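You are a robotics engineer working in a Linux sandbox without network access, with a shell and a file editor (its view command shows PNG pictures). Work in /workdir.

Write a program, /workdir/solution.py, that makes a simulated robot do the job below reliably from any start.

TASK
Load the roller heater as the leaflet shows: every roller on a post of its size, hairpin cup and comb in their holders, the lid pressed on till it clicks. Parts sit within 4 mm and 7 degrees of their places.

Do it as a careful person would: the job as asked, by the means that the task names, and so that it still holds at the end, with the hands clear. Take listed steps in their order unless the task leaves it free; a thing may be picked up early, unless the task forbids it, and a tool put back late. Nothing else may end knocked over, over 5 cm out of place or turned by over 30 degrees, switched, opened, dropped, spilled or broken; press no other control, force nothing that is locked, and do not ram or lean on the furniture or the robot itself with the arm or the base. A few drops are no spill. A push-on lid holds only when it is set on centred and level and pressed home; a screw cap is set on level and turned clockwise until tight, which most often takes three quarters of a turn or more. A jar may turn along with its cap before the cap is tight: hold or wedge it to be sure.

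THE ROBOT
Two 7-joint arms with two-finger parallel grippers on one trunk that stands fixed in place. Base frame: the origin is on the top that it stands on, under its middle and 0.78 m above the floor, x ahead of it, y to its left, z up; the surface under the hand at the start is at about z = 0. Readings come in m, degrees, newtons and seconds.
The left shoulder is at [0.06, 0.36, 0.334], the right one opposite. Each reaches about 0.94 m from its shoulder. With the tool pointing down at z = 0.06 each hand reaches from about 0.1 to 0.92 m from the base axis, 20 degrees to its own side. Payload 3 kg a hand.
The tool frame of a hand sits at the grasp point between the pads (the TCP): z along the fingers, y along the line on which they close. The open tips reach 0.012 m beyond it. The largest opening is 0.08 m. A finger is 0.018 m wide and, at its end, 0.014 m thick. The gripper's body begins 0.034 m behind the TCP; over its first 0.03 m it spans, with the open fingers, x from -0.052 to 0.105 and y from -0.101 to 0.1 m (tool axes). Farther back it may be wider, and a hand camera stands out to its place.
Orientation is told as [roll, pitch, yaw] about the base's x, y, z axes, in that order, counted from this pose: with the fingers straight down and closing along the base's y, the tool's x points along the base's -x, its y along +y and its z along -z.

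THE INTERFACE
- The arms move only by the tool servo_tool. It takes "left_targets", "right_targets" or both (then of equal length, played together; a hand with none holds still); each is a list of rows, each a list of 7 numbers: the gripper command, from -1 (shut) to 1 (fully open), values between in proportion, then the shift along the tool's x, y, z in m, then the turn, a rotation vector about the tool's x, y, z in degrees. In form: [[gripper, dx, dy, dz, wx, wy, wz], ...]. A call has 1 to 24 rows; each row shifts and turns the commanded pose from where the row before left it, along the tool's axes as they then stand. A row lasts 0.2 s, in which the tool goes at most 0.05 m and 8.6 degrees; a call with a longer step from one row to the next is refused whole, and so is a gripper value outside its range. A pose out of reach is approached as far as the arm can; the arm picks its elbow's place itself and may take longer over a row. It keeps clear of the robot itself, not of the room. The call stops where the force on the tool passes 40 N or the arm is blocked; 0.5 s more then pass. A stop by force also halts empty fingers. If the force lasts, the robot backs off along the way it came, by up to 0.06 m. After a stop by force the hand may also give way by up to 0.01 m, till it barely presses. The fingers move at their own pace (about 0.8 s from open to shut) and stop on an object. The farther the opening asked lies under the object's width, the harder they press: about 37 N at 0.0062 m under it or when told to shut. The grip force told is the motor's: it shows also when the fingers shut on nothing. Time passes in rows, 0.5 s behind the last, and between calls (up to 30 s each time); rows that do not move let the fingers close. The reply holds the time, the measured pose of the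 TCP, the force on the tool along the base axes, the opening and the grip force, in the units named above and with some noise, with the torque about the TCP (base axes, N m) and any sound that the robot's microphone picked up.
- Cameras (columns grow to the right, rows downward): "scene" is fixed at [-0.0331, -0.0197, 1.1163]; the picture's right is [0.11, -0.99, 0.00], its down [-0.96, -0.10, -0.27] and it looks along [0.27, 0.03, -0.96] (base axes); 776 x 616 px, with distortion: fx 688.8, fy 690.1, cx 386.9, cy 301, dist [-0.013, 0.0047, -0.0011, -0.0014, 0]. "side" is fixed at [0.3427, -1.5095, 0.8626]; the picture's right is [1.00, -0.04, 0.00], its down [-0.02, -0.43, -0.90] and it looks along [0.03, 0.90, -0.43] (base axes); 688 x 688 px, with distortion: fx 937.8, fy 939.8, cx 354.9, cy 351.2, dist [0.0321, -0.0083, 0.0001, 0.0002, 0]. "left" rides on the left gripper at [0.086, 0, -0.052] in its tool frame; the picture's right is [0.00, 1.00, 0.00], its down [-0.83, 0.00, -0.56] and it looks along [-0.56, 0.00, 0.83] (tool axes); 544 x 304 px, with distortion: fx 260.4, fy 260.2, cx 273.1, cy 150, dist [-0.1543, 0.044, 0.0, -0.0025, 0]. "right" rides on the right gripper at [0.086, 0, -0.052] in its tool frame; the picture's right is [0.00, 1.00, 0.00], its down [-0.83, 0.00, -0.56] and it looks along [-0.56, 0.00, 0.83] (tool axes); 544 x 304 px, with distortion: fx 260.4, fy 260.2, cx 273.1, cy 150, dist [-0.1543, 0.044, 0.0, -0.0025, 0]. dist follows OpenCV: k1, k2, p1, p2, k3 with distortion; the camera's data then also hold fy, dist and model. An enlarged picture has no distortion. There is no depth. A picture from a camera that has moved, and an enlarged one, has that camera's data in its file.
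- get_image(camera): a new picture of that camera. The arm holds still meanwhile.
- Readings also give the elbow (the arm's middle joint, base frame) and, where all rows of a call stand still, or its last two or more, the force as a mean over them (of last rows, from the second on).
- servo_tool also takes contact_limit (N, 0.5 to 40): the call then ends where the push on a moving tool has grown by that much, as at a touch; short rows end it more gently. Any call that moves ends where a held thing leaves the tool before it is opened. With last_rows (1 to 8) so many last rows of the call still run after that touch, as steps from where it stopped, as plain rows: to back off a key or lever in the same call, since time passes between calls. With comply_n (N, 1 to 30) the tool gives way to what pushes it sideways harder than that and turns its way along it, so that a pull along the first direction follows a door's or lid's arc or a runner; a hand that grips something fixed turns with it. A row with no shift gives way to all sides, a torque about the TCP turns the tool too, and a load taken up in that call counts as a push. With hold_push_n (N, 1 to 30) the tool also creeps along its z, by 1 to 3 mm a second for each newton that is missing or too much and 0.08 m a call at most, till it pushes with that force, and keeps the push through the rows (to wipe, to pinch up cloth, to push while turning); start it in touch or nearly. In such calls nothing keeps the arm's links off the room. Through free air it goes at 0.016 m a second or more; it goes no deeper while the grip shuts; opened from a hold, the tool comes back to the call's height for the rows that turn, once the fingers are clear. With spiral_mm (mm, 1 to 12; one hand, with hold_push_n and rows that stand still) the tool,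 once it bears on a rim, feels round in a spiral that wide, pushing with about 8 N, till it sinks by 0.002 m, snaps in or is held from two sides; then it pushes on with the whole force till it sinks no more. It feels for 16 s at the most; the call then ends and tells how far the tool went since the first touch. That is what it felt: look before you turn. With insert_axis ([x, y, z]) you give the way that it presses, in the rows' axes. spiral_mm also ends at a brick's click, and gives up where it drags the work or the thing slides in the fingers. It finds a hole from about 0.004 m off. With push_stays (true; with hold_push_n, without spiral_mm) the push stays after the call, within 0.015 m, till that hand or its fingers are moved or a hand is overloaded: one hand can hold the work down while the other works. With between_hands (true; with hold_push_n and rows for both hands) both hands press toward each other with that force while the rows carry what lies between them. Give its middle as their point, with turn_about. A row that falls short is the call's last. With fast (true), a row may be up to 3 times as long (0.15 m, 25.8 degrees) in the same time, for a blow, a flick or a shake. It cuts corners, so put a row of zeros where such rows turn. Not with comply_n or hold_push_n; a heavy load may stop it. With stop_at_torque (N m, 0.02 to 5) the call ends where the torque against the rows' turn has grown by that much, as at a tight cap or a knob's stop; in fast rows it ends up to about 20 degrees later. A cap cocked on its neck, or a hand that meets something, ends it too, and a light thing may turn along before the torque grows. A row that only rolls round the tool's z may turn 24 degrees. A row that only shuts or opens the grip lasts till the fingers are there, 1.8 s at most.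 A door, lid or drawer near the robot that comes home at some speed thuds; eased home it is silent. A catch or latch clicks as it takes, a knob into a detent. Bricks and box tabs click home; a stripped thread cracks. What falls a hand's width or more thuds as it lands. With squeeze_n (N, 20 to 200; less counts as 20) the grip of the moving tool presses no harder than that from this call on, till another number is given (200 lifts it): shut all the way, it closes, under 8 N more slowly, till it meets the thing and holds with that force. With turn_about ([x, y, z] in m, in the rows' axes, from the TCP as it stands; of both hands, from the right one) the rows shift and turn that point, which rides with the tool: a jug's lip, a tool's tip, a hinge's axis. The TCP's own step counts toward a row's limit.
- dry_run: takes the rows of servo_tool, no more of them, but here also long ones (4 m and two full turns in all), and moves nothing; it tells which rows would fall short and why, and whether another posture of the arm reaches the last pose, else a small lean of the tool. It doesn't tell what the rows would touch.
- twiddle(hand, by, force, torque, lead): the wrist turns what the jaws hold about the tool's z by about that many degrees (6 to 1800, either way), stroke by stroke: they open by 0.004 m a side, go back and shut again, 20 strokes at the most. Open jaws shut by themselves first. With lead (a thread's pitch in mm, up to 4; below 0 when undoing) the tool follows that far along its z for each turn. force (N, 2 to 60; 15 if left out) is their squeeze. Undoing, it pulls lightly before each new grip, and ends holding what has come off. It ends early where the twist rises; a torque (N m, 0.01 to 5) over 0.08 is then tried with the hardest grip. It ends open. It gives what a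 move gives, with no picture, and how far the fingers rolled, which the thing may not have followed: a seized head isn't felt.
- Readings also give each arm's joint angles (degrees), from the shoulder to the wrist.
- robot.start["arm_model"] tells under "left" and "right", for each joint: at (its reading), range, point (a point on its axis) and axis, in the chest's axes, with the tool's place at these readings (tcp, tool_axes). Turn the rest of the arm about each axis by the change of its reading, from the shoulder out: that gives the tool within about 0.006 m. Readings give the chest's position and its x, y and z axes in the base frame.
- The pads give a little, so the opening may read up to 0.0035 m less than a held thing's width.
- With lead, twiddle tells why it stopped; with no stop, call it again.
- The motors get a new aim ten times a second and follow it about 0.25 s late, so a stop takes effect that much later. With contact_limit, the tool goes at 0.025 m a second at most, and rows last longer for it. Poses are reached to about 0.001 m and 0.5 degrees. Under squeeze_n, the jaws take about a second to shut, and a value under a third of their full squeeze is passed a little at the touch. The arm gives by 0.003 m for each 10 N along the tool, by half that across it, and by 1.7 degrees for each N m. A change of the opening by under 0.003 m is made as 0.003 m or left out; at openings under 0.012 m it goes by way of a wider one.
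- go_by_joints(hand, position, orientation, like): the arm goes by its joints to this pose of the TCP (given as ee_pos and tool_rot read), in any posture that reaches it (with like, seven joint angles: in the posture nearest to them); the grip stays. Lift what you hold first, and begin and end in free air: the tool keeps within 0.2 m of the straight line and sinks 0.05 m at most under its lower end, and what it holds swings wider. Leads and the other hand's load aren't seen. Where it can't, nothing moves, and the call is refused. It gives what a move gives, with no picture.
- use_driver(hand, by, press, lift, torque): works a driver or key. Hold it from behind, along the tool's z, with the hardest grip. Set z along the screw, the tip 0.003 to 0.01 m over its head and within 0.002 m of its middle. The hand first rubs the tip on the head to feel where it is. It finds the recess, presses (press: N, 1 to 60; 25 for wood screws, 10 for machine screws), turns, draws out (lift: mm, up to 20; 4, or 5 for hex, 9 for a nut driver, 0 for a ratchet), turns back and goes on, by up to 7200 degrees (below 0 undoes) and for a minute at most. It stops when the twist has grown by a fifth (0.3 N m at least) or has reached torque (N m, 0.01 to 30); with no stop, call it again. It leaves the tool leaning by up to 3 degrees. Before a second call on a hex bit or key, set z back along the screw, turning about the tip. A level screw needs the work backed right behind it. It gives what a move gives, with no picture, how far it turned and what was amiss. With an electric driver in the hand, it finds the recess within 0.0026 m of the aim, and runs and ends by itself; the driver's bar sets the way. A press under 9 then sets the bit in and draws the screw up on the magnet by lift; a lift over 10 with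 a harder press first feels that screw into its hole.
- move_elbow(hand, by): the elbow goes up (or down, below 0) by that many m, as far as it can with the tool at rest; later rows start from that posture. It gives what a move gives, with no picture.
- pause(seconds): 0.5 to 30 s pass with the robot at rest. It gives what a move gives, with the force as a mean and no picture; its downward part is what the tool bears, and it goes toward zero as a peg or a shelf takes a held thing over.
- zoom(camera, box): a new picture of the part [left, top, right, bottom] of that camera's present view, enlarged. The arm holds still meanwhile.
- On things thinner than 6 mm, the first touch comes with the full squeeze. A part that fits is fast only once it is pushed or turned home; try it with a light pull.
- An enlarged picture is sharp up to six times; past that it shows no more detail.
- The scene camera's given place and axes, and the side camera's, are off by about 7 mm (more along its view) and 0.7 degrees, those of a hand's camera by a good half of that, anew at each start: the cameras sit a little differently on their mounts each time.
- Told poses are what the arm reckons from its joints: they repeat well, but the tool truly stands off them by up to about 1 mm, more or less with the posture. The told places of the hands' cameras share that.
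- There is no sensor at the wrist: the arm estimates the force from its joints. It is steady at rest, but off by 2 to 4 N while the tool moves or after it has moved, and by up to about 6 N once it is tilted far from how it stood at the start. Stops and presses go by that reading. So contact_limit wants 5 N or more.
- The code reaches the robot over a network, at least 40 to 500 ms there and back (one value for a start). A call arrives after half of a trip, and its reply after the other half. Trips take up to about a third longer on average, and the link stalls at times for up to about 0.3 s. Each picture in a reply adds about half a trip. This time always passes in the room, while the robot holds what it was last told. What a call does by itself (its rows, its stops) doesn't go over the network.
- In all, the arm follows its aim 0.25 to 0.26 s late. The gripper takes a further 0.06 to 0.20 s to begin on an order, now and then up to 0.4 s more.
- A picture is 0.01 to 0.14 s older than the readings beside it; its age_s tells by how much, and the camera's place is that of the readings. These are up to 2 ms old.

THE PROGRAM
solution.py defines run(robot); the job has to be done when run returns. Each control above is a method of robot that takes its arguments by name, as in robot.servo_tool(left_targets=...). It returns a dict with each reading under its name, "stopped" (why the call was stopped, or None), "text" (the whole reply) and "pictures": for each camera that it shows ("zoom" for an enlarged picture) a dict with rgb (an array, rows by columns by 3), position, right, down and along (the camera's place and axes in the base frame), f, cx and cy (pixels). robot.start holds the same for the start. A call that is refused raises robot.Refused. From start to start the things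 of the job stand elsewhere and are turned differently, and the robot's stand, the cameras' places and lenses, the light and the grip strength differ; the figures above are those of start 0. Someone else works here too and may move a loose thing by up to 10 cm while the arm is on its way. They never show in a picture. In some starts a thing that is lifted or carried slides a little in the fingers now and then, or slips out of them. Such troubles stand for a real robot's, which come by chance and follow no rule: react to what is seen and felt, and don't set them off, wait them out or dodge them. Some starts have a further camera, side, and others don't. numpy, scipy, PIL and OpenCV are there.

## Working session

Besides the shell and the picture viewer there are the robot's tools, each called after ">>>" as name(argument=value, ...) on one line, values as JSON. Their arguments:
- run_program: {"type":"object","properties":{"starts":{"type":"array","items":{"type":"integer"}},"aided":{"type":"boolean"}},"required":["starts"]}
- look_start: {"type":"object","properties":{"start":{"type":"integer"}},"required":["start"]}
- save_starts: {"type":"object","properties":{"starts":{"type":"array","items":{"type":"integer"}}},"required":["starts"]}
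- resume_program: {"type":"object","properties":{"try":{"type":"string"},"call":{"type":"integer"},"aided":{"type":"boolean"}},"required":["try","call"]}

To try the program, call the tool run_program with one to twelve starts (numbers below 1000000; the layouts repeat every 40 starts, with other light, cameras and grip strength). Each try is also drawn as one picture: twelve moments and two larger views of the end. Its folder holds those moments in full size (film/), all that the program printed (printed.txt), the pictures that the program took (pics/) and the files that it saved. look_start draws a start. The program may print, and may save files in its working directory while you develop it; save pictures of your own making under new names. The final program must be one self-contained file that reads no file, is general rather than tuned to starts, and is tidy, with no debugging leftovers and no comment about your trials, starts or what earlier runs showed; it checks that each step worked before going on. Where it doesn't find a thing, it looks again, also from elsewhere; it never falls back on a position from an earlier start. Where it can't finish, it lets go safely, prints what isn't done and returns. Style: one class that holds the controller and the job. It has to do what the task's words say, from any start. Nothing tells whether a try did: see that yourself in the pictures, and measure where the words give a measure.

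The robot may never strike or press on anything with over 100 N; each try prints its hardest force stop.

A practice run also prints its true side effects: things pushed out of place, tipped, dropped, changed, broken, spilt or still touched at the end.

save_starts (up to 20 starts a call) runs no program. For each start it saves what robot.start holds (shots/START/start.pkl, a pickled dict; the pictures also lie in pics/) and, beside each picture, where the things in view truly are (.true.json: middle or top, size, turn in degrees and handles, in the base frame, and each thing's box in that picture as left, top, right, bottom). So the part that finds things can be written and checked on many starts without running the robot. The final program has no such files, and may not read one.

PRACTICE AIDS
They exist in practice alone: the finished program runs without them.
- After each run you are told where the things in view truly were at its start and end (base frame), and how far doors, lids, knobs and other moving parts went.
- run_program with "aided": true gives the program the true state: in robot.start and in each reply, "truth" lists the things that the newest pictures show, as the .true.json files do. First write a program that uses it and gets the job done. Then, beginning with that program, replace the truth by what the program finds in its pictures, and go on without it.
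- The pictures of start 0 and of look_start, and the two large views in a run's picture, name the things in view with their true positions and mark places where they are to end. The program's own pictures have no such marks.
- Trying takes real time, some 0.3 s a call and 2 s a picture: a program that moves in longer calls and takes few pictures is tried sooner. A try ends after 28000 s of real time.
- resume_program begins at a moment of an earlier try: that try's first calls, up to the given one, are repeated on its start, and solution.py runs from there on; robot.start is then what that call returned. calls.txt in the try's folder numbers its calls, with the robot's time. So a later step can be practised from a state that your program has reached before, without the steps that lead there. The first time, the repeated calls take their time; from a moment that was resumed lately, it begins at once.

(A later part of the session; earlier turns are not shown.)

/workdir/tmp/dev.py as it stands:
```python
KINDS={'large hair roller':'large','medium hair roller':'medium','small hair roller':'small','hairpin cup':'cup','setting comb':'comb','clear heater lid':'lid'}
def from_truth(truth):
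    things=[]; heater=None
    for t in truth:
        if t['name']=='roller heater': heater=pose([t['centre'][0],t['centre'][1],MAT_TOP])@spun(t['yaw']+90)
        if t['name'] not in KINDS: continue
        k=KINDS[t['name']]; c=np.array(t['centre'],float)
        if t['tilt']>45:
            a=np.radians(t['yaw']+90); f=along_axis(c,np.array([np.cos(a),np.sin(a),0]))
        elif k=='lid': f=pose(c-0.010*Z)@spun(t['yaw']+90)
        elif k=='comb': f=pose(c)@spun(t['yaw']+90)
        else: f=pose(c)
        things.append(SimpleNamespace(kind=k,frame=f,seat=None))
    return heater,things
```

```bash
cd /workdir && cat src/e_sight.py; cat tmp/build.sh; cat tmp/m_all.py; cat tmp/t3.py
```

```text
    # ------------------------------------------------------------ pictures and fitting

    def as_view(self, camera, picture):
        balls = [np.column_stack(self.body(hand, self.joints(hand), self.width(hand))[:2]) for hand in HANDS]
        told = pose(picture["position"], Rotation.from_matrix(
            np.column_stack([picture[axis] for axis in ("right", "down", "along")])).as_matrix())
        return SimpleNamespace(camera=camera, told=told, frame=told @ self.mounts[camera], white=self.whites[camera],
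                               rgb=cv2.GaussianBlur(np.asarray(picture["rgb"], np.float32), (0, 0), 0.7),
                               focus=np.array([picture["f"], picture.get("fy", picture["f"])]),
                               centre=np.array([picture["cx"], picture["cy"]]), dist=picture.get("dist", np.zeros(5)),
                               robot=np.vstack(balls))

    def look(self, camera):
        return self.as_view(camera, self.call("get_image", camera=camera)["pictures"][camera])

    def tiles(self):
        """Enlarged pictures from the scene camera that cover the mat and its surroundings."""
        whole, views = self.as_view("scene", self.robot.start["pictures"]["scene"]), []
        for spot in place_points(self.mat, [(-0.04, y, 0.03) for y in (0.39, 0.13, -0.13, -0.39)]):
            middle, half = pixels(whole, spot), 0.25 * whole.focus[0] / norm(spot - whole.frame[:3, 3])
            middle = np.clip(middle, half, np.array(whole.rgb.shape[1::-1]) - half)
            box = np.r_[middle - half, middle + half].astype(int).tolist()
            views.append(self.as_view("scene", self.call("zoom", camera="scene", box=box)["pictures"]["zoom"]))
        return views

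    def peek(self, hands, targets, spins, leans, distance):
        """Takes a hand to where its camera looks at one of the targets; gives that view, or None."""
        choices = list(product(targets, spins, leans))
        tools = [viewpoint(target, distance, spin, lean) for target, spin, lean in choices]
        costs = np.array([abs(lean - leans[0]) / 15 for _, _, lean in choices])
        plan = self.best_way(hands, tools, costs, 0.08, self.solids(), (0,), 0.02)
        if not plan:
            return None
        self.begin(plan)
        return self.look(plan.hand)

    def holder(self, thing):
        return next((hand for hand in HANDS if self.load[hand] and self.load[hand].thing is thing), None)

    def screens(self, view, thing):
        """Spheres over all that may hide the thing in a view."""
        balls = [view.robot]
        for other in self.things:
            hand = self.holder(other)
            if other is not thing:
                balls.append(placed_spheres(other.kind, self.tool(hand) @ self.load[hand].grip if hand else other.frame))
        return np.vstack(balls)

    def judge(self, thing, frame, views):
        """How well the views bear out the thing at this frame, and how much of it the best of them shows."""
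        marks, seen, tinted = [], 0, thing is HEATER
        share = 0.5 if any(thing is known for known in self.things) else 1.0
        for view in views:
            edge = edge_marks(view, thing.kind, frame, 0.0014)
            used = edge.shown & edge.inside & ~hidden(view.frame[:3, 3], edge.points, self.screens(view, thing))
            marks.extend(edge.marks[used])
            seen = max(seen, used.sum() / max(edge.shown.sum(), 1))
            for index, piece in enumerate(LOOKS[thing.kind]):
                coloured = has_colour(edge.inner[used & (edge.pieces == index)], piece.colour, share)
                tinted |= coloured.sum() > max(3, 0.35 * len(coloured))
        return np.mean(marks or 0) * (1 if tinted else 0.3), seen

    def fit(self, thing, frame, views, spread, reach, axes=np.eye(3), cameras=()):
        """Moves the frame until the thing's contour lies on the edges in the views.

        The spread tells how far it may shift along and turn about the axes. The mounts of the given cameras are fitted too."""
        spread = np.concatenate([spread, *(MOUNT_SPREAD[int(camera == "scene")] for camera in cameras)])
        mounts = [np.r_[self.mounts[camera][:3, 3], rotvec(self.mounts[camera][:3, :3])] for camera in cameras]
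        total, screens = np.concatenate([np.zeros(6), *mounts]) / spread, [self.screens(view, thing) for view in views]
        for width in np.geomspace(reach, 0.0015, 5):
            rows, misses, noises = [], [], []
            for view, balls in zip(views, screens):
                view.frame = view.told @ self.mounts[view.camera]
                points, normals, _ = edge_matches(view, thing.kind, frame, width, balls)
                rays, rot = points - view.frame[:3, 3], view.frame[:3, :3]
                blocks = [normals @ axes, np.cross(points - frame[:3, 3], normals) @ axes]
                for camera in cameras:
                    blocks += [-part @ rot * (camera == view.camera) for part in (normals, np.cross(rays, normals))]
                rows.append(np.hstack(blocks) * spread)
                misses.append(dot(normals, rays))
                noises.append(0.0005 + norm(rays, axis=1) / view.focus[0])
            rows, misses, noises = (np.concatenate(part) for part in (rows, misses, noises))
            change = np.zeros(len(spread))
            for scale in np.geomspace(width, width / 4, 6):
                weights = 1 / (1 + ((misses + rows @ change) / scale) ** 2) ** 2 / noises ** 2
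                change = -np.linalg.solve(rows.T * weights @ rows + np.eye(len(spread)), rows.T * weights @ misses + total)
            total += change
            change *= spread
            around = pose(frame[:3, 3], axes)
            frame = around @ nudge(change[:6]) @ inv(around) @ frame
            for i, camera in enumerate(cameras, 1):
                self.mounts[camera] = self.mounts[camera] @ nudge(change[6 * i:6 * i + 6])
            for view in views:
                view.frame = view.told @ self.mounts[view.camera]
        return frame

    def closed_end(self, thing, frame, view):
        """1 where the view shows that a round thing's closed end is its frame's top, -1 where its foot, else 0."""
        eye = view.frame[:3, 3]
        side = np.sign((eye - frame[:3, 3]) @ frame[:3, 2])
        steps = np.array([-1, 0, 1]) * (0.007 if thing.kind == "cup" else 0.003)
        face = place_points(frame, list(product(steps, steps, [side * HALF[thing.kind][2]])))
        rgb, inside = colours_at(view, face[None])
        facing = side * unit(eye - face[4]) @ frame[:3, 2]
        if facing < 0.3 or not inside.all() or hidden(eye, face, self.screens(view, thing)).any():
            return 0
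        # A roller's open end is dark; the cup's is mottled by the hairpins.
        tints = tint(rgb, LOOKS[thing.kind][0].colour)
        return side * np.sign(np.median(tints) - (2.5 * np.ptp(tints) if thing.kind == "cup" else 0.18))

    def place(self, thing, frame, views, reach):
        """Fits a thing that rests near this frame: its new frame, score, how much of it shows, whether its ends are told."""
        views = [view for view in views if edge_marks(view, thing.kind, frame, 0).inside.any()]
        if not views:
            return SimpleNamespace(frame=frame, score=0, seen=0, told=False)
        leaning = thing.kind in ROUND and 0.2 < abs(frame[2, 2]) < 0.97
        rolling = thing.kind in ROLLERS or abs(frame[2, 2]) < 0.7
        spread = LEANING if leaning else ROLLED if rolling else ROCKING if thing.kind == "lid" else ON_GROUND
        frame, told = self.fit(thing, frame, views, spread, reach, frame[:3, :3] if thing.kind == "lid" else np.eye(3)), 0
        if abs(frame[2, 2]) < 0.09:
            sink = self.height_at(frame[:3, 3]) + HALF[thing.kind][0] - frame[2, 3]
            if abs(sink) < 0.006:
                frame = self.fit(thing, moved(frame, sink * Z), views, LEVEL, 0.003)
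        if leaning or abs(frame[2, 2]) < 0.7:
            told = sum(self.closed_end(thing, frame, view) for view in views)
            frame = frame @ spun(180 * (told > 0 if thing.kind == "cup" else told < 0), X)
        elif thing.kind in ROUND and frame[2, 2] > np.cos(np.radians(5)):
            frame = pose(frame[:3, 3])
        score, seen = self.judge(thing, frame, views)
        return SimpleNamespace(frame=frame, score=score, seen=seen, told=told != 0)

    # ------------------------------------------------------------ finding things

    def ground(self, kind):
        """A grid of spots on whatever a thing of this kind may rest on."""
        spots = np.stack([*np.mgrid[-0.05:0.65:0.003, -0.75:0.75:0.003], np.zeros((234, 500))], -1)
        spots[..., 2] = MAT_TOP if kind == "heater" else self.height_at(spots)
        return spots

    def missing(self, kind):
        return len(SEATS[kind]) - sum(thing.kind == kind for thing in self.things)

    def find_heater(self, views):
        ground = self.ground("heater")
        fits = [self.place(HEATER, frame, views, 0.006) for view in views for frame in likely_frames(view, "heater", ground, 3)]
        best = max((fit for fit in fits if fit.seen > SEEN), key=lambda fit: fit.score, default=None)
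        return best.frame if best and best.score > 0.5 else None

    def search(self, views, leaning=False):
        """Looks in the views for the things that are not known, and takes the best matches that do not overlap."""
        found = []
        for kind in filter(self.missing, ROUND if leaning else SEATS):
            ground, count = self.ground(kind), self.missing(kind) + 3
            frames = [frame for view in views for frame in likely_frames(view, kind, ground, count, leaning)]
            frames += [self.seat_frame(kind, seat) for seat in self.free_seats(kind)]
            for frame in frames:
                thing = SimpleNamespace(kind=kind, frame=frame, seat=None, told=False)
                if not self.overlaps(thing):
                    fit = self.place(thing, frame, views, 0.004)
                    thing.frame, thing.told = fit.frame, fit.told
                    found += [thing] if fit.score > FOUND / 2 else []
        while found:
            ratings = np.array([self.judge(thing, thing.frame, views) for thing in found])
            best = (ratings[:, 0] * (ratings[:, 1] > SEEN) * (3 + ratings[:, 1])).argmax()
            if ratings[best, 0] < FOUND or ratings[best, 1] <= SEEN:
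                break
            self.settle(found[best], found[best].frame)
            self.things.append(found[best])
            found = [thing for thing in found if self.missing(thing.kind) and not self.overlaps(thing)]

    def overlaps(self, thing):
        balls = placed_spheres(thing.kind, thing.frame)
        others = [other for other in self.things if not self.holder(other) and (thing.kind == "lid") == (other.kind == "lid")]
        solids = [thing_solids(other.kind, other.frame)[0] for other in others]
        return gap(balls[:, :3], balls[:, 3], solids) < -0.005 or gap(thing.frame[None, :3, 3], 0, self.surroundings()) < 0

    def settle(self, thing, frame):
        """Notes where a thing is and whether that is one of its seats."""
        thing.frame, thing.seat = frame, None
        for index in range(len(SEATS[thing.kind])):
            seat = self.seat_frame(thing.kind, index)
            near = norm(frame[:3, 3] - seat[:3, 3]) < (0.004 if thing.kind == "comb" else 0.006)
            square = thing.kind not in FLAT or abs(frame[:3, 1] @ seat[:3, 1]) > np.cos(np.radians(4))
            if near and square and frame[2, 2] > 0.98 and (thing.kind != "lid" or self.clicked):
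                thing.frame, thing.seat = seat, index

    def recheck(self, things, views):
        """Fits known things anew, and forgets and returns those that the views show to be gone."""
        gone = []
        for thing in things:
            if thing.seat is not None and self.judge(thing, thing.frame, views)[0] > STILL_SEATED.get(thing.kind, 0.2):
                continue
            fit = self.place(thing, thing.frame, views, 0.005)
            if fit.seen > SEEN and fit.score > FOUND - 0.1:
                self.settle(thing, fit.frame)
                thing.told |= fit.told
            elif fit.seen > SEEN + 0.2:
                gone.append(thing)
        self.things = [thing for thing in self.things if not any(thing is other for other in gone)]
        return gone

    def move_heater(self, frame):
        self.heater = frame
        for thing in self.things:
            if thing.seat is not None:
                thing.frame = self.seat_frame(thing.kind, thing.seat)

    def sight_heater(self, views):
        """Follows the heater if it has been moved."""
        fit = self.place(HEATER, self.heater, views, 0.006)
        if fit.seen > SEEN / 2 and fit.score < 0.4:
            frame = self.find_heater(self.tiles())
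            if frame is not None and apart(frame, self.heater)[0] > 0.003:
                self.move_heater(frame)
                raise Setback("the heater has been moved")
        elif fit.score > self.judge(HEATER, self.heater, views)[0] + 0.05:
            self.move_heater(fit.frame)

    def balance(self, views):
        """Sets each camera's white by the bare front of the heater."""
        plain = place_points(self.heater, [[(x, y, BASE[2]) for x in (-0.103, -0.068) for y in np.linspace(-0.12, 0.12, 9)]])
        for camera in self.whites:
            samples = (colours_at(view, plain) for view in views if view.camera == camera)
            white = np.median(np.vstack([np.ones((1, 3)), *(rgb[inside & (rgb.max(-1) < 245)] for rgb, inside in samples)]), 0)
            self.whites[camera] *= (white + 6) / (white + 6).mean()

    def prepare(self):
        """Finds the heater and the mat, and looks at the heater from several sides."""
        self.heater, self.things = None, []
        self.park(PARKS[self.setbacks % 3])
        view = self.look("scene")
        rough = self.find_heater([view])
        if rough is None:
            raise Setback("the heater is not to be seen")
        self.heater = self.fit(HEATER, rough, [view], LEVEL, 0.008, cameras=["scene"])
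        self.mat = self.fit(PAD, self.heater @ pose(0.028 * X), [view], LEVEL, 0.03)
        tiles = self.tiles()
        self.balance(tiles)
        self.search(tiles)
        views = [self.peek([hand], [self.heater[:3, 3] + 0.04 * Z], range(spin - 30, spin + 31, 20), [lean], distance)
                 for hand, (distance, spin, lean) in product(HANDS, SIDES)]
        self.calibrate(tiles, [view for view in views if view])

    def calibrate(self, tiles, views):
        """Fits the heater's place and the mounts of all cameras to the views of it."""
        found = (self.find_heater([view]) for view in views)
        heater = next((frame for frame in found if frame is not None), None)
        if heater is None:
            raise Setback("the hands' cameras do not find the heater")
        shift = heater @ inv(self.heater)
        self.heater, self.mat, self.things = moved(heater, (MAT_TOP - heater[2, 3]) * Z), shift @ self.mat, []
        self.mounts["scene"] = inv(tiles[0].told) @ shift @ tiles[0].frame
        self.balance(views)
        for reach in (0.014, 0.004):
            self.heater = self.fit(HEATER, self.heater, views + tiles, LEVEL, reach, cameras=list(self.mounts))
        self.mat = self.fit(PAD, moved(self.mat, (MAT_TOP - self.mat[2, 3]) * Z), tiles, LEVEL, 0.012)
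        if min(self.judge(HEATER, self.heater, [view for view in views if view.camera == hand])[0] for hand in HANDS) < FOUND:
            raise Setback("the cameras do not agree on the heater")
        self.prepared = True

    def survey(self, views):
        """Checks on everything in the scene camera's views; what these do not show, the hands look for."""
        self.sight_heater(views)
        cover = [thing for thing in self.things if thing.kind == "lid" and apart(thing.frame, self.heater)[0] < 0.12]
        self.recheck(cover or self.things, views)
        if not self.free_seats("lid"):
            return
        self.search(views)
        self.search(views, leaning=True)
        if all(thing.seat is not None or thing.kind == "lid" for thing in self.things):
            self.written_off = 0
        spots = place_points(self.mat, list(product((-0.2, -0.03, 0.14), (-0.48, -0.3, -0.1, 0.1, 0.3, 0.48), [0.03])))
        around = np.array(list(product((-0.06, 0, 0.06), (-0.06, 0, 0.06), [0])))
        shade = [hidden(views[0].frame[:3, 3], spot + around, views[0].robot).sum() for spot in spots]
        for spot in spots[np.argsort(np.negative(shade), kind="stable")]:
            if sum(map(self.missing, SEATS)) <= self.written_off:
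                break
            view = self.peek(HANDS, [spot], range(0, 360, 30), (15, 0, 30, -15), 0.27)
            known = len(self.things)
            self.search([view] if view else [])
            self.recheck(self.things[known:], views)
        self.written_off = sum(map(self.missing, SEATS))

    def inspect(self, thing):
        """Looks at the ends of a lying thing until it is plain which is the closed one."""
        heading = np.degrees(np.arctan2(thing.frame[1, 2], thing.frame[0, 2]))
        for spins, distance in product([(0, 180, 25, -25, 155, 205), (0, 35, -35), (180, 145, 215)], (0.22, 0.3)):
            if thing.told:
                return
            view = self.peek(HANDS, [thing.frame[:3, 3]], heading + np.array(spins), (-12, 0, -24), distance)
            if view and self.recheck([thing], [view]):
                raise Setback(f"the {thing.kind} part is not where it was")
        if not thing.told:
            raise Setback(f"the ends of the {thing.kind} part are not to be seen")

    def check_comb(self, comb, views=()):
        """Looks at the comb from the side, as one of its ends may rest on its holder's rim; tells whether it does."""
        heading = np.degrees(np.arctan2(comb.frame[1, 0], comb.frame[0, 0]))
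        view = self.peek(HANDS, [comb.frame[:3, 3]], heading + np.array([0, 180, 25, -25, 155, 205]), (-12, 0), 0.22)
        if not view:
            return False
        views, spread = [*views, view], ASKEW if comb.seat is None else IN_SLOT
        guesses = [comb.frame @ pose([0, shift * end, 0.007 * abs(end)]) @ spun(6.7 * end, X)
                   for end, shift in ((0, 0), *product((1, -1), (0.002, 0.008)))]
        frames = [self.fit(comb, frame, views, spread, 0.005, comb.frame[:3, :3]) for frame in guesses]
        scores = [self.judge(comb, frame, views)[0] for frame in frames]
        tipped = max(scores) > max(FOUND, scores[0] + 0.1)
        if tipped or comb.seat is None and scores[0] > FOUND:
            comb.frame, comb.seat = frames[np.argmax(scores)], None
        return tipped

    def sight(self, thing, views, required=True):
        """Fits the thing that is to be taken, and its neighbours, to the views from close by."""
        before = thing.frame
        fit = self.place(thing, thing.frame, views, 0.007)
        if thing.kind == "comb":
            # The hand sees the comb end-on, which tells little about its place along its length.
            fit.frame = fit.frame @ pose((inv(fit.frame) @ before)[1, 3] * Y)
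        score, seen = self.judge(thing, fit.frame, views[-1:])
        if score < FOUND - 0.1 and (required or seen > SEEN) or fit.frame[:3, 2] @ before[:3, 2] < 0:
            thing.frame = fit.frame if score > FOUND else before
            raise Setback(f"the {thing.kind} part is not as it was")
        if seen > SEEN / 2:
            thing.frame = fit.frame
        near = [other for other in self.things if other is not thing and other.seat is None
                and apart(other.frame, before)[0] < 0.1]
        if not self.setbacks and self.recheck(near, views[-1:]):
            raise Setback(f"something near the {thing.kind} part has been moved")

    def sight_load(self, hand, views):
        """Follows the load if it has slid in the fingers."""
        load, tool = self.load[hand], self.tool(hand)
        before = tool @ load.grip
        frame = self.fit(load.thing, before, views, IN_FINGERS, 0.008, tool[:3, :3])
        if self.judge(load.thing, frame, views)[0] > max(FOUND - 0.1, self.judge(load.thing, before, views)[0] + 0.05):
            load.grip = settled(load.thing.kind, inv(tool) @ frame)
cd /workdir; cat src/*.py tmp/dev.py tmp/x5.py tmp/$1.py > solution.py; python -c "import ast;ast.parse(open('solution.py').read())"
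def MAIN(d): d.run()
import sys,json,pickle,time,glob
exec(''.join(open(f).read() for f in sorted(glob.glob('src/*.py')))); exec(open('tmp/dev.py').read())
np.set_printoptions(precision=3,suppress=True,linewidth=170)
class Off(RollerLoader):
    def setq(self,h,q):
        self.state[h+'_joint angles']=np.degrees(q); T=tool_pose(self.arms[h],q); self.state[h+'_ee_pos']=T[:3,3]
        self.state[h+'_tool_rot']=Rotation.from_matrix((T@DOWN)[:3,:3]).as_euler('xyz',degrees=True); self.aim[h]=T
    def travel(self,h,g):
        if np.abs(g-self.joints(h)).max()<.03: return
        try:
            st=self.route(h,g,.02)
            if not st: self.log.append("[tight]"); st=self.route(h,g,.006)
            if not st: raise Setback("noway")
        except Setback:
            q=np.array([self.joints(h),g]); print('NOWAY',h,self.load[h] and self.load[h].thing.kind,np.degrees(q).round(),self.clearance(h,q,self.solids(),self.load[h]),limit_room(self.arms[h],q),tool_pose(self.arms[h],q)[:,:3,3],np.degrees(self.joints(OTHER[h])).round())
            raise
        L=np.linalg.norm(np.diff([self.joints(h)]+st,axis=0),axis=1).sum(); D=np.linalg.norm(g-self.joints(h))
        if L>D+1.5: self.log.append(f'[long {len(st)} {L:.1f}/{D:.1f}]')
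        self.setq(h,g)
    def servo(self,h,goal,step=0,**o):
        p=follow(self.arms[h],self.joints(h),goal)
        if p is None: return 'unreachable'
        self.setq(h,p[-1])
    def grip(self,h,o,**k):
        self.opening[h]=o; self.state[h+'_gripper_width']=o or self.w
    def close_on(self,h,t,g,o): self.w=span(t.kind,g); super().close_on(h,t,g,o)
    def reachable(self,*a): return True
    def look(self,*a): pass
    def sight(self,*a,**k): pass
    tiles=sight_load=check_comb=sight_heater=inspect=survey=prepare=sight
    def press_home(self,h): return True
    def take(self,p):
        self.log.append(f"\n  {p.thing.kind} {p.thing.frame[:2,3]} {'LY' if abs(p.thing.frame[2,2])<.7 else ''} {'ASIDE' if p.clear_of else ''} "+d(p)+(f' off {p.grasp[:3,3]}' if p.thing.kind=='comb' or abs(p.thing.frame[2,2])<.7 else '')); super().take(p)
    def seat(self,p): self.log.append(f'| seat lift {p.lift} '+d(p)); super().seat(p)
    def hand_over(self,m): self.log.append(f'\n      MEET {m.cost:.1f} {m.offer.goal[:3,3]} {m.offer.goal[:3,2]} {np.degrees(m.offer.low).round().astype(int).tolist()} {np.degrees(m.take.low).round().astype(int).tolist()}'); super().hand_over(m)
    def set_down(self,h):
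        t=self.load[h].thing; super().set_down(h); t.frame[2,3]+=.004; self.log.append(f'| SETDOWN {t.frame[:3,3]}')
def make(s):
    st=pickle.load(open(f'shots/{s}/start.pkl','rb')); R=Off(SimpleNamespace(start=st)); R.log=[]
    R.heater,R.things=from_truth(json.load(open(f'shots/{s}/pics/000_scene.true.json'))['things']); R.mat=R.heater@pose([.03,0,0])
    return R
def d(p): return f"{p.hand[0]} c{p.cost:.1f} gap {p.gap*1000:.0f} room {p.room*1000:.0f} lean {np.degrees(np.arccos(min(1,-p.goal[2,2]))):.0f}"
if __name__=='__main__':
  flip=int(sys.argv[1]); full=int(sys.argv[2])
  for s in map(int,sys.argv[3:]):
    R=make(s); t0=time.time()
    for t in R.things:
        if flip and abs(t.frame[2,2])<.7: t.frame=t.frame@spun(180,X)
    R.run(); lines=' '.join(R.log).split('\n')
    if full==2: lines=[l for l in lines if any(k in l for k in ('long','SETDOWN')) and 'lid' not in l or any(float(x)>8 for x in __import__('re').findall(r'(?: c|MEET )([\d.]+)',l)) and 'lid' not in l]
    if not full: lines=[l for l in lines if any(k in l for k in ('LY','ASIDE','MEET','comb','long','SETDOWN')) or 'lean 0' not in l.split('|')[0]]
    print(s,'seated',sum(t.seat is not None for t in R.things),'t %.0f'%(time.time()-t0),'\n'.join(lines),flush=True)
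```

```bash
cd /workdir && export OMP_NUM_THREADS=1 && (nohup python tmp/t3.py 0 2 $(seq 0 39) > tmp/o0.txt 2>&1 &) ; (nohup python tmp/t3.py 1 2 $(seq 0 39) > tmp/o1.txt 2>&1 &) ; sh tmp/build.sh m_all; cat tmp/x5.py; grep -vE "^  #|SNAP" runs/028_start14/log.txt | tail -40
```

```text
import time, pickle, traceback
np.set_printoptions(precision=4,suppress=True,linewidth=200)
def dl(a,b): return np.round(np.r_[(a[:3,3]-b[:3,3])*1000],1)
class Dev(RollerLoader):
    tag=''; truth=None; refused=0
    def call(self, control, **a):
        if self.state['time_s']>1700 or self.n>1200: raise RuntimeError('watchdog')
        try: r=super().call(control,**a)
        except Setback as e:
            self.n+=0; self.refused+=1; print('  REFUSED',a.get('hand'),a.get('position'),str(e)[:150])
            if self.refused>300: raise RuntimeError('watchdog')
            raise
        h=a.get('hand') or ('left' if 'left_targets' in a else 'right' if 'right_targets' in a else None)
        o={k:v for k,v in a.items() if 'targets' not in k and k not in('like','position','orientation','hand')}
        self.n+=1
        if control in('zoom','get_image'):
            cam=a['camera']; self.truth=r.get('truth') or self.truth
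            self.shots.append(dict(tag=self.tag,cam=cam,pic=r['pictures']['zoom' if control=='zoom' else cam],truth=r.get('truth'),tools={h:self.tool(h) for h in HANDS},q={h:self.joints(h) for h in HANDS},w={h:self.width(h) for h in HANDS},loads={h:(l.thing.kind,l.grip) for h,l in self.load.items() if l},things=[dict(vars(t)) for t in self.things],heater=self.heater,mat=self.mat,mounts=dict(self.mounts),whites={k:v.copy() for k,v in self.whites.items()}))
            if control!='zoom': print('  SNAP',len(self.shots)-1,cam,self.tag)
        elif control=='dry_run': pass
        elif h and (control!='go_by_joints' or r['stopped']): print(f"  #{self.n} {control[:5]} {h[0]} {o} t={r['time_s']} p={r[h+'_ee_pos']} rot={r[h+'_tool_rot']} F={r[h+'_contact_force']} T={r[h+'_wrist_torque']} w={r[h+'_gripper_width']} g={r[h+'_grasp_force']} stop={r['stopped']}",[l for l in r['text'].split('\n') if 'heard' in l.lower()])
        return r
    def err(self,t,f=None):
        f=t.frame if f is None else f
        if not self.truth: return ''
        c=[x for x in from_truth(self.truth)[1] if x.kind==t.kind]
        return dl(f,min(c,key=lambda x:apart(x.frame,f)[0]).frame) if c else 'unseen'
    def tiles(self): self.tag='survey'; return super().tiles()
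    def survey(self,v):
        n=len(self.shots)-4; super().survey(v)
        print('SURVEY shots',n,len(self.shots)-1,'missing',{k:self.missing(k) for k in SEATS if self.missing(k)},'seated',sum(t.seat is not None for t in self.things))
    def calibrate(self,a,b):
        super().calibrate(a,b); print('CALIB',len(b),self.heater[:3,3],np.degrees(rotvec(self.heater[:3,:3])),'mat',(inv(self.heater)@self.mat)[:3,3],self.whites)
    def move_heater(self,f): print('HEATER MOVES',dl(f,self.heater),apart(f,self.heater)[1]); super().move_heater(f)
    def check_comb(self,t,v=()):
        self.tag='combcheck'; self.verbose=True
        try: return super().check_comb(t,v)
        finally: self.verbose=False
    verbose=False
    def judge(self,t,f,v):
        p=super().judge(t,f,v)
        if self.verbose: print('  COMBFIT',np.round(p,2),f[:3,3]*1000,np.degrees(f[2,:2]).round(1),self.truth and tru(self,'comb'))
        return p
    def inspect(self,t): self.tag='inspect'; super().inspect(t)
    def recheck(self,things,views):
        g=super().recheck(things,views)
        for t in g: print('  GONE',t.kind,t.frame[:3,3],t.seat,vars(self.place(t,t.frame,views,.005)).get('score'),'err',self.err(t))
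        return g
    def sight(self,t,views,required=True):
        b=t.frame; super().sight(t,views,required); print('  SIGHT',t.kind,'moved',dl(t.frame,b),'err',self.err(t),np.round(self.judge(t,t.frame,views[-1:]),2))
    def sight_load(self,h,views):
        l=self.load[h]; g=l.grip; super().sight_load(h,views); f=self.tool(h)@l.grip
        print('  LOAD',l.thing.kind,'slid',dl(l.grip,g),round(apart(l.grip,g)[1],1),'err',self.err(l.thing,f),np.round(self.judge(l.thing,f,views),2))
    def take(self,p):
        print('TAKE',p.thing.kind,p.thing.frame[:3,3],'lying' if abs(p.thing.frame[2,2])<.7 else '',p.hand,round(p.cost,1),round(p.gap,4),'aside' if p.clear_of else ''); self.tag='take '+p.thing.kind; super().take(p)
    def seat(self,p):
        print('SEAT',p.hand,p.seat,p.lift,round(p.cost,1),round(p.gap,4)); self.tag='seat '+self.load[p.hand].thing.kind; super().seat(p)
    def lower(self,h,g,l):
        r=super().lower(h,g,l)
        if not r: print('  CAUGHT',self.load[h].thing.kind)
        return r
    def thread(self,h,g,l):
        r=super().thread(h,g,l); print('  THREAD' if r else '  CAUGHT comb',dl(self.tool(h),g)); return r
    def set_down(self,h): print('SETDOWN'); super().set_down(h)
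    def hand_over(self,m): print('MEET'); self.tag='meet'; super().hand_over(m)
def run(robot):
    import sys; sys.stdout=open('log.txt','w',buffering=1)
    d=Dev(robot); d.shots=[]; d.n=0
    try: MAIN(d)
    except Exception: traceback.print_exc(file=sys.stdout)
    finally:
        sys.stdout=sys.__stdout__; pickle.dump(d.shots,open('shots.pkl','wb'))
        L=open('log.txt').read().splitlines(); print('\n'.join(l[:160] for l in L if l.startswith(('Setback','Not','The','Trace','  CAUGHT')) or 'Error' in l))
def restore(d,run,i,load=None):
    sh=pickle.load(open(f'/workdir/runs/{run}/shots.pkl','rb'))[i]
    d.mounts,d.whites,d.heater,d.mat,d.things,d.prepared=sh['mounts'],sh['whites'],sh['heater'],sh['mat'],[SimpleNamespace(**t) for t in sh['things']],True
    for h in HANDS: d.opening[h]=d.width(h)
    if load:
        for h,(k,g) in sh['loads'].items():
            t=min((t for t in d.things if t.kind==k and t.seat is None),key=lambda t:apart(t.frame,d.tool(h))[0])
            d.load[h]=SimpleNamespace(thing=t,grip=g,width=d.width(h),breadth=d.width(h)+.001,clear_of=None,passed=False,taking=None); d.opening[h]=0
def tru(d,name): return [(t['centre'],t['yaw'],t['tilt']) for t in d.truth if name in t['name']]
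  COMBFIT [1. 1.] [251.2056 333.2715  27.3932] [ 0.  -0.1] [([0.252, 0.334, 0.029], -93.0, 0)]
  COMBFIT [0.76 1.  ] [249.4664 331.4208  33.5716] [-0.   6.1] [([0.252, 0.334, 0.029], -93.0, 0)]
  COMBFIT [0.68 1.  ] [249.2313 328.8373  33.8134] [-0.   6.7] [([0.252, 0.334, 0.029], -93.0, 0)]
  COMBFIT [0.6 1. ] [249.8252 336.0267  32.9545] [-0.  -6.7] [([0.252, 0.334, 0.029], -93.0, 0)]
  COMBFIT [0.56 1.  ] [249.975  338.3113  32.8948] [-0.  -6.8] [([0.252, 0.334, 0.029], -93.0, 0)]
TAKE comb [0.2512 0.3333 0.0274]  right 4.6 0.014 
  SIGHT comb moved [ 1.3 -0.1  0. ] err [ 0.6 -0.8 -1.6] [1. 1.]
  SIGHT comb moved [ 0.1 -0.  -0. ] err [ 0.7 -0.8 -1.6] [1. 1.]
The comb dropped [([0.252, 0.334, 0.029], -93.0, 1)]
Setback: dropped
SURVEY shots 35 38 missing {} seated 0
  COMBFIT [0.97 1.  ] [250.6658 333.4888  27.8231] [ 0.  -0.1] [([0.252, 0.334, 0.029], -93.0, 0)]
  COMBFIT [0.77 1.  ] [249.1222 332.0542  33.3157] [-0.   6.2] [([0.252, 0.334, 0.029], -93.0, 0)]
  COMBFIT [0.6 1. ] [248.6703 325.8926  33.8672] [-0.   6.2] [([0.252, 0.334, 0.029], -93.0, 0)]
  COMBFIT [0.59 1.  ] [249.317  336.7783  33.4288] [-0.  -6.7] [([0.252, 0.334, 0.029], -93.0, 0)]
  COMBFIT [0.56 1.  ] [249.4029 338.9831  33.5592] [-0.  -6.7] [([0.252, 0.334, 0.029], -93.0, 0)]
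TAKE comb [0.2507 0.3335 0.0278]  right 6.0 0.0226 
  SIGHT comb moved [ 1.2 -0.1 -0. ] err [-0.1 -0.6 -1.2] [0.87 0.8 ]
  SIGHT comb moved [-0.2  0.  -0. ] err [-0.3 -0.6 -1.2] [0.99 0.73]
The comb dropped [([0.251, 0.334, 0.029], -93.0, 3)]
Setback: dropped
SURVEY shots 43 46 missing {} seated 0
  COMBFIT [1. 1.] [250.9386 333.3994  27.5167] [ 0.  -0.1] [([0.252, 0.334, 0.029], -93.0, 0)]
  COMBFIT [0.75 1.  ] [248.9966 331.0719  34.2436] [-0.  6.] [([0.252, 0.334, 0.029], -93.0, 0)]
  COMBFIT [0.65 1.  ] [249.0075 328.0832  33.6538] [-0.   7.1] [([0.252, 0.334, 0.029], -93.0, 0)]
  COMBFIT [0.58 1.  ] [249.4259 336.0731  33.4915] [-0.  -6.8] [([0.252, 0.334, 0.029], -93.0, 0)]
  COMBFIT [0.58 1.  ] [249.5707 337.8882  33.339 ] [-0.1 -7. ] [([0.252, 0.334, 0.029], -93.0, 0)]
TAKE comb [0.2509 0.3334 0.0275]  right 5.2 0.01 
  SIGHT comb moved [ 1.3 -0.1  0. ] err [ 0.3 -0.7 -1.5] [1. 1.]
  SIGHT comb moved [-0.1  0.   0. ] err [ 0.1 -0.7 -1.4] [1. 1.]
SEAT right 0 0 0.8 0.0115
  LOAD comb slid [0. 0. 0.] 0.0 err [-0.  -0.5 -1.6] [0.97 0.31]
  THREAD [ 0.1 -1.3  0.4]
  COMBFIT [1. 1.] [238.0639  98.5348  63.0255] [ 0. -0.] [([0.239, 0.099, 0.063], -93.0, 0)]
  COMBFIT [0.08 1.  ] [238.2104 100.45    69.9889] [0.  6.7] [([0.239, 0.099, 0.063], -93.0, 0)]
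  COMBFIT [0.05 1.  ] [238.4652 105.6537  69.9981] [0.  6.7] [([0.239, 0.099, 0.063], -93.0, 0)]
  COMBFIT [0.1 1. ] [238.0043  96.6157  69.9986] [ 0.  -6.7] [([0.239, 0.099, 0.063], -93.0, 0)]
  COMBFIT [0.1 1. ] [237.9619  95.6382  70.0071] [ 0.  -6.7] [([0.239, 0.099, 0.063], -93.0, 0)]
SURVEY shots 52 55 missing {} seated 1
The comb ends [([0.239, 0.099, 0.063], -93.0, 0)] [0]
```

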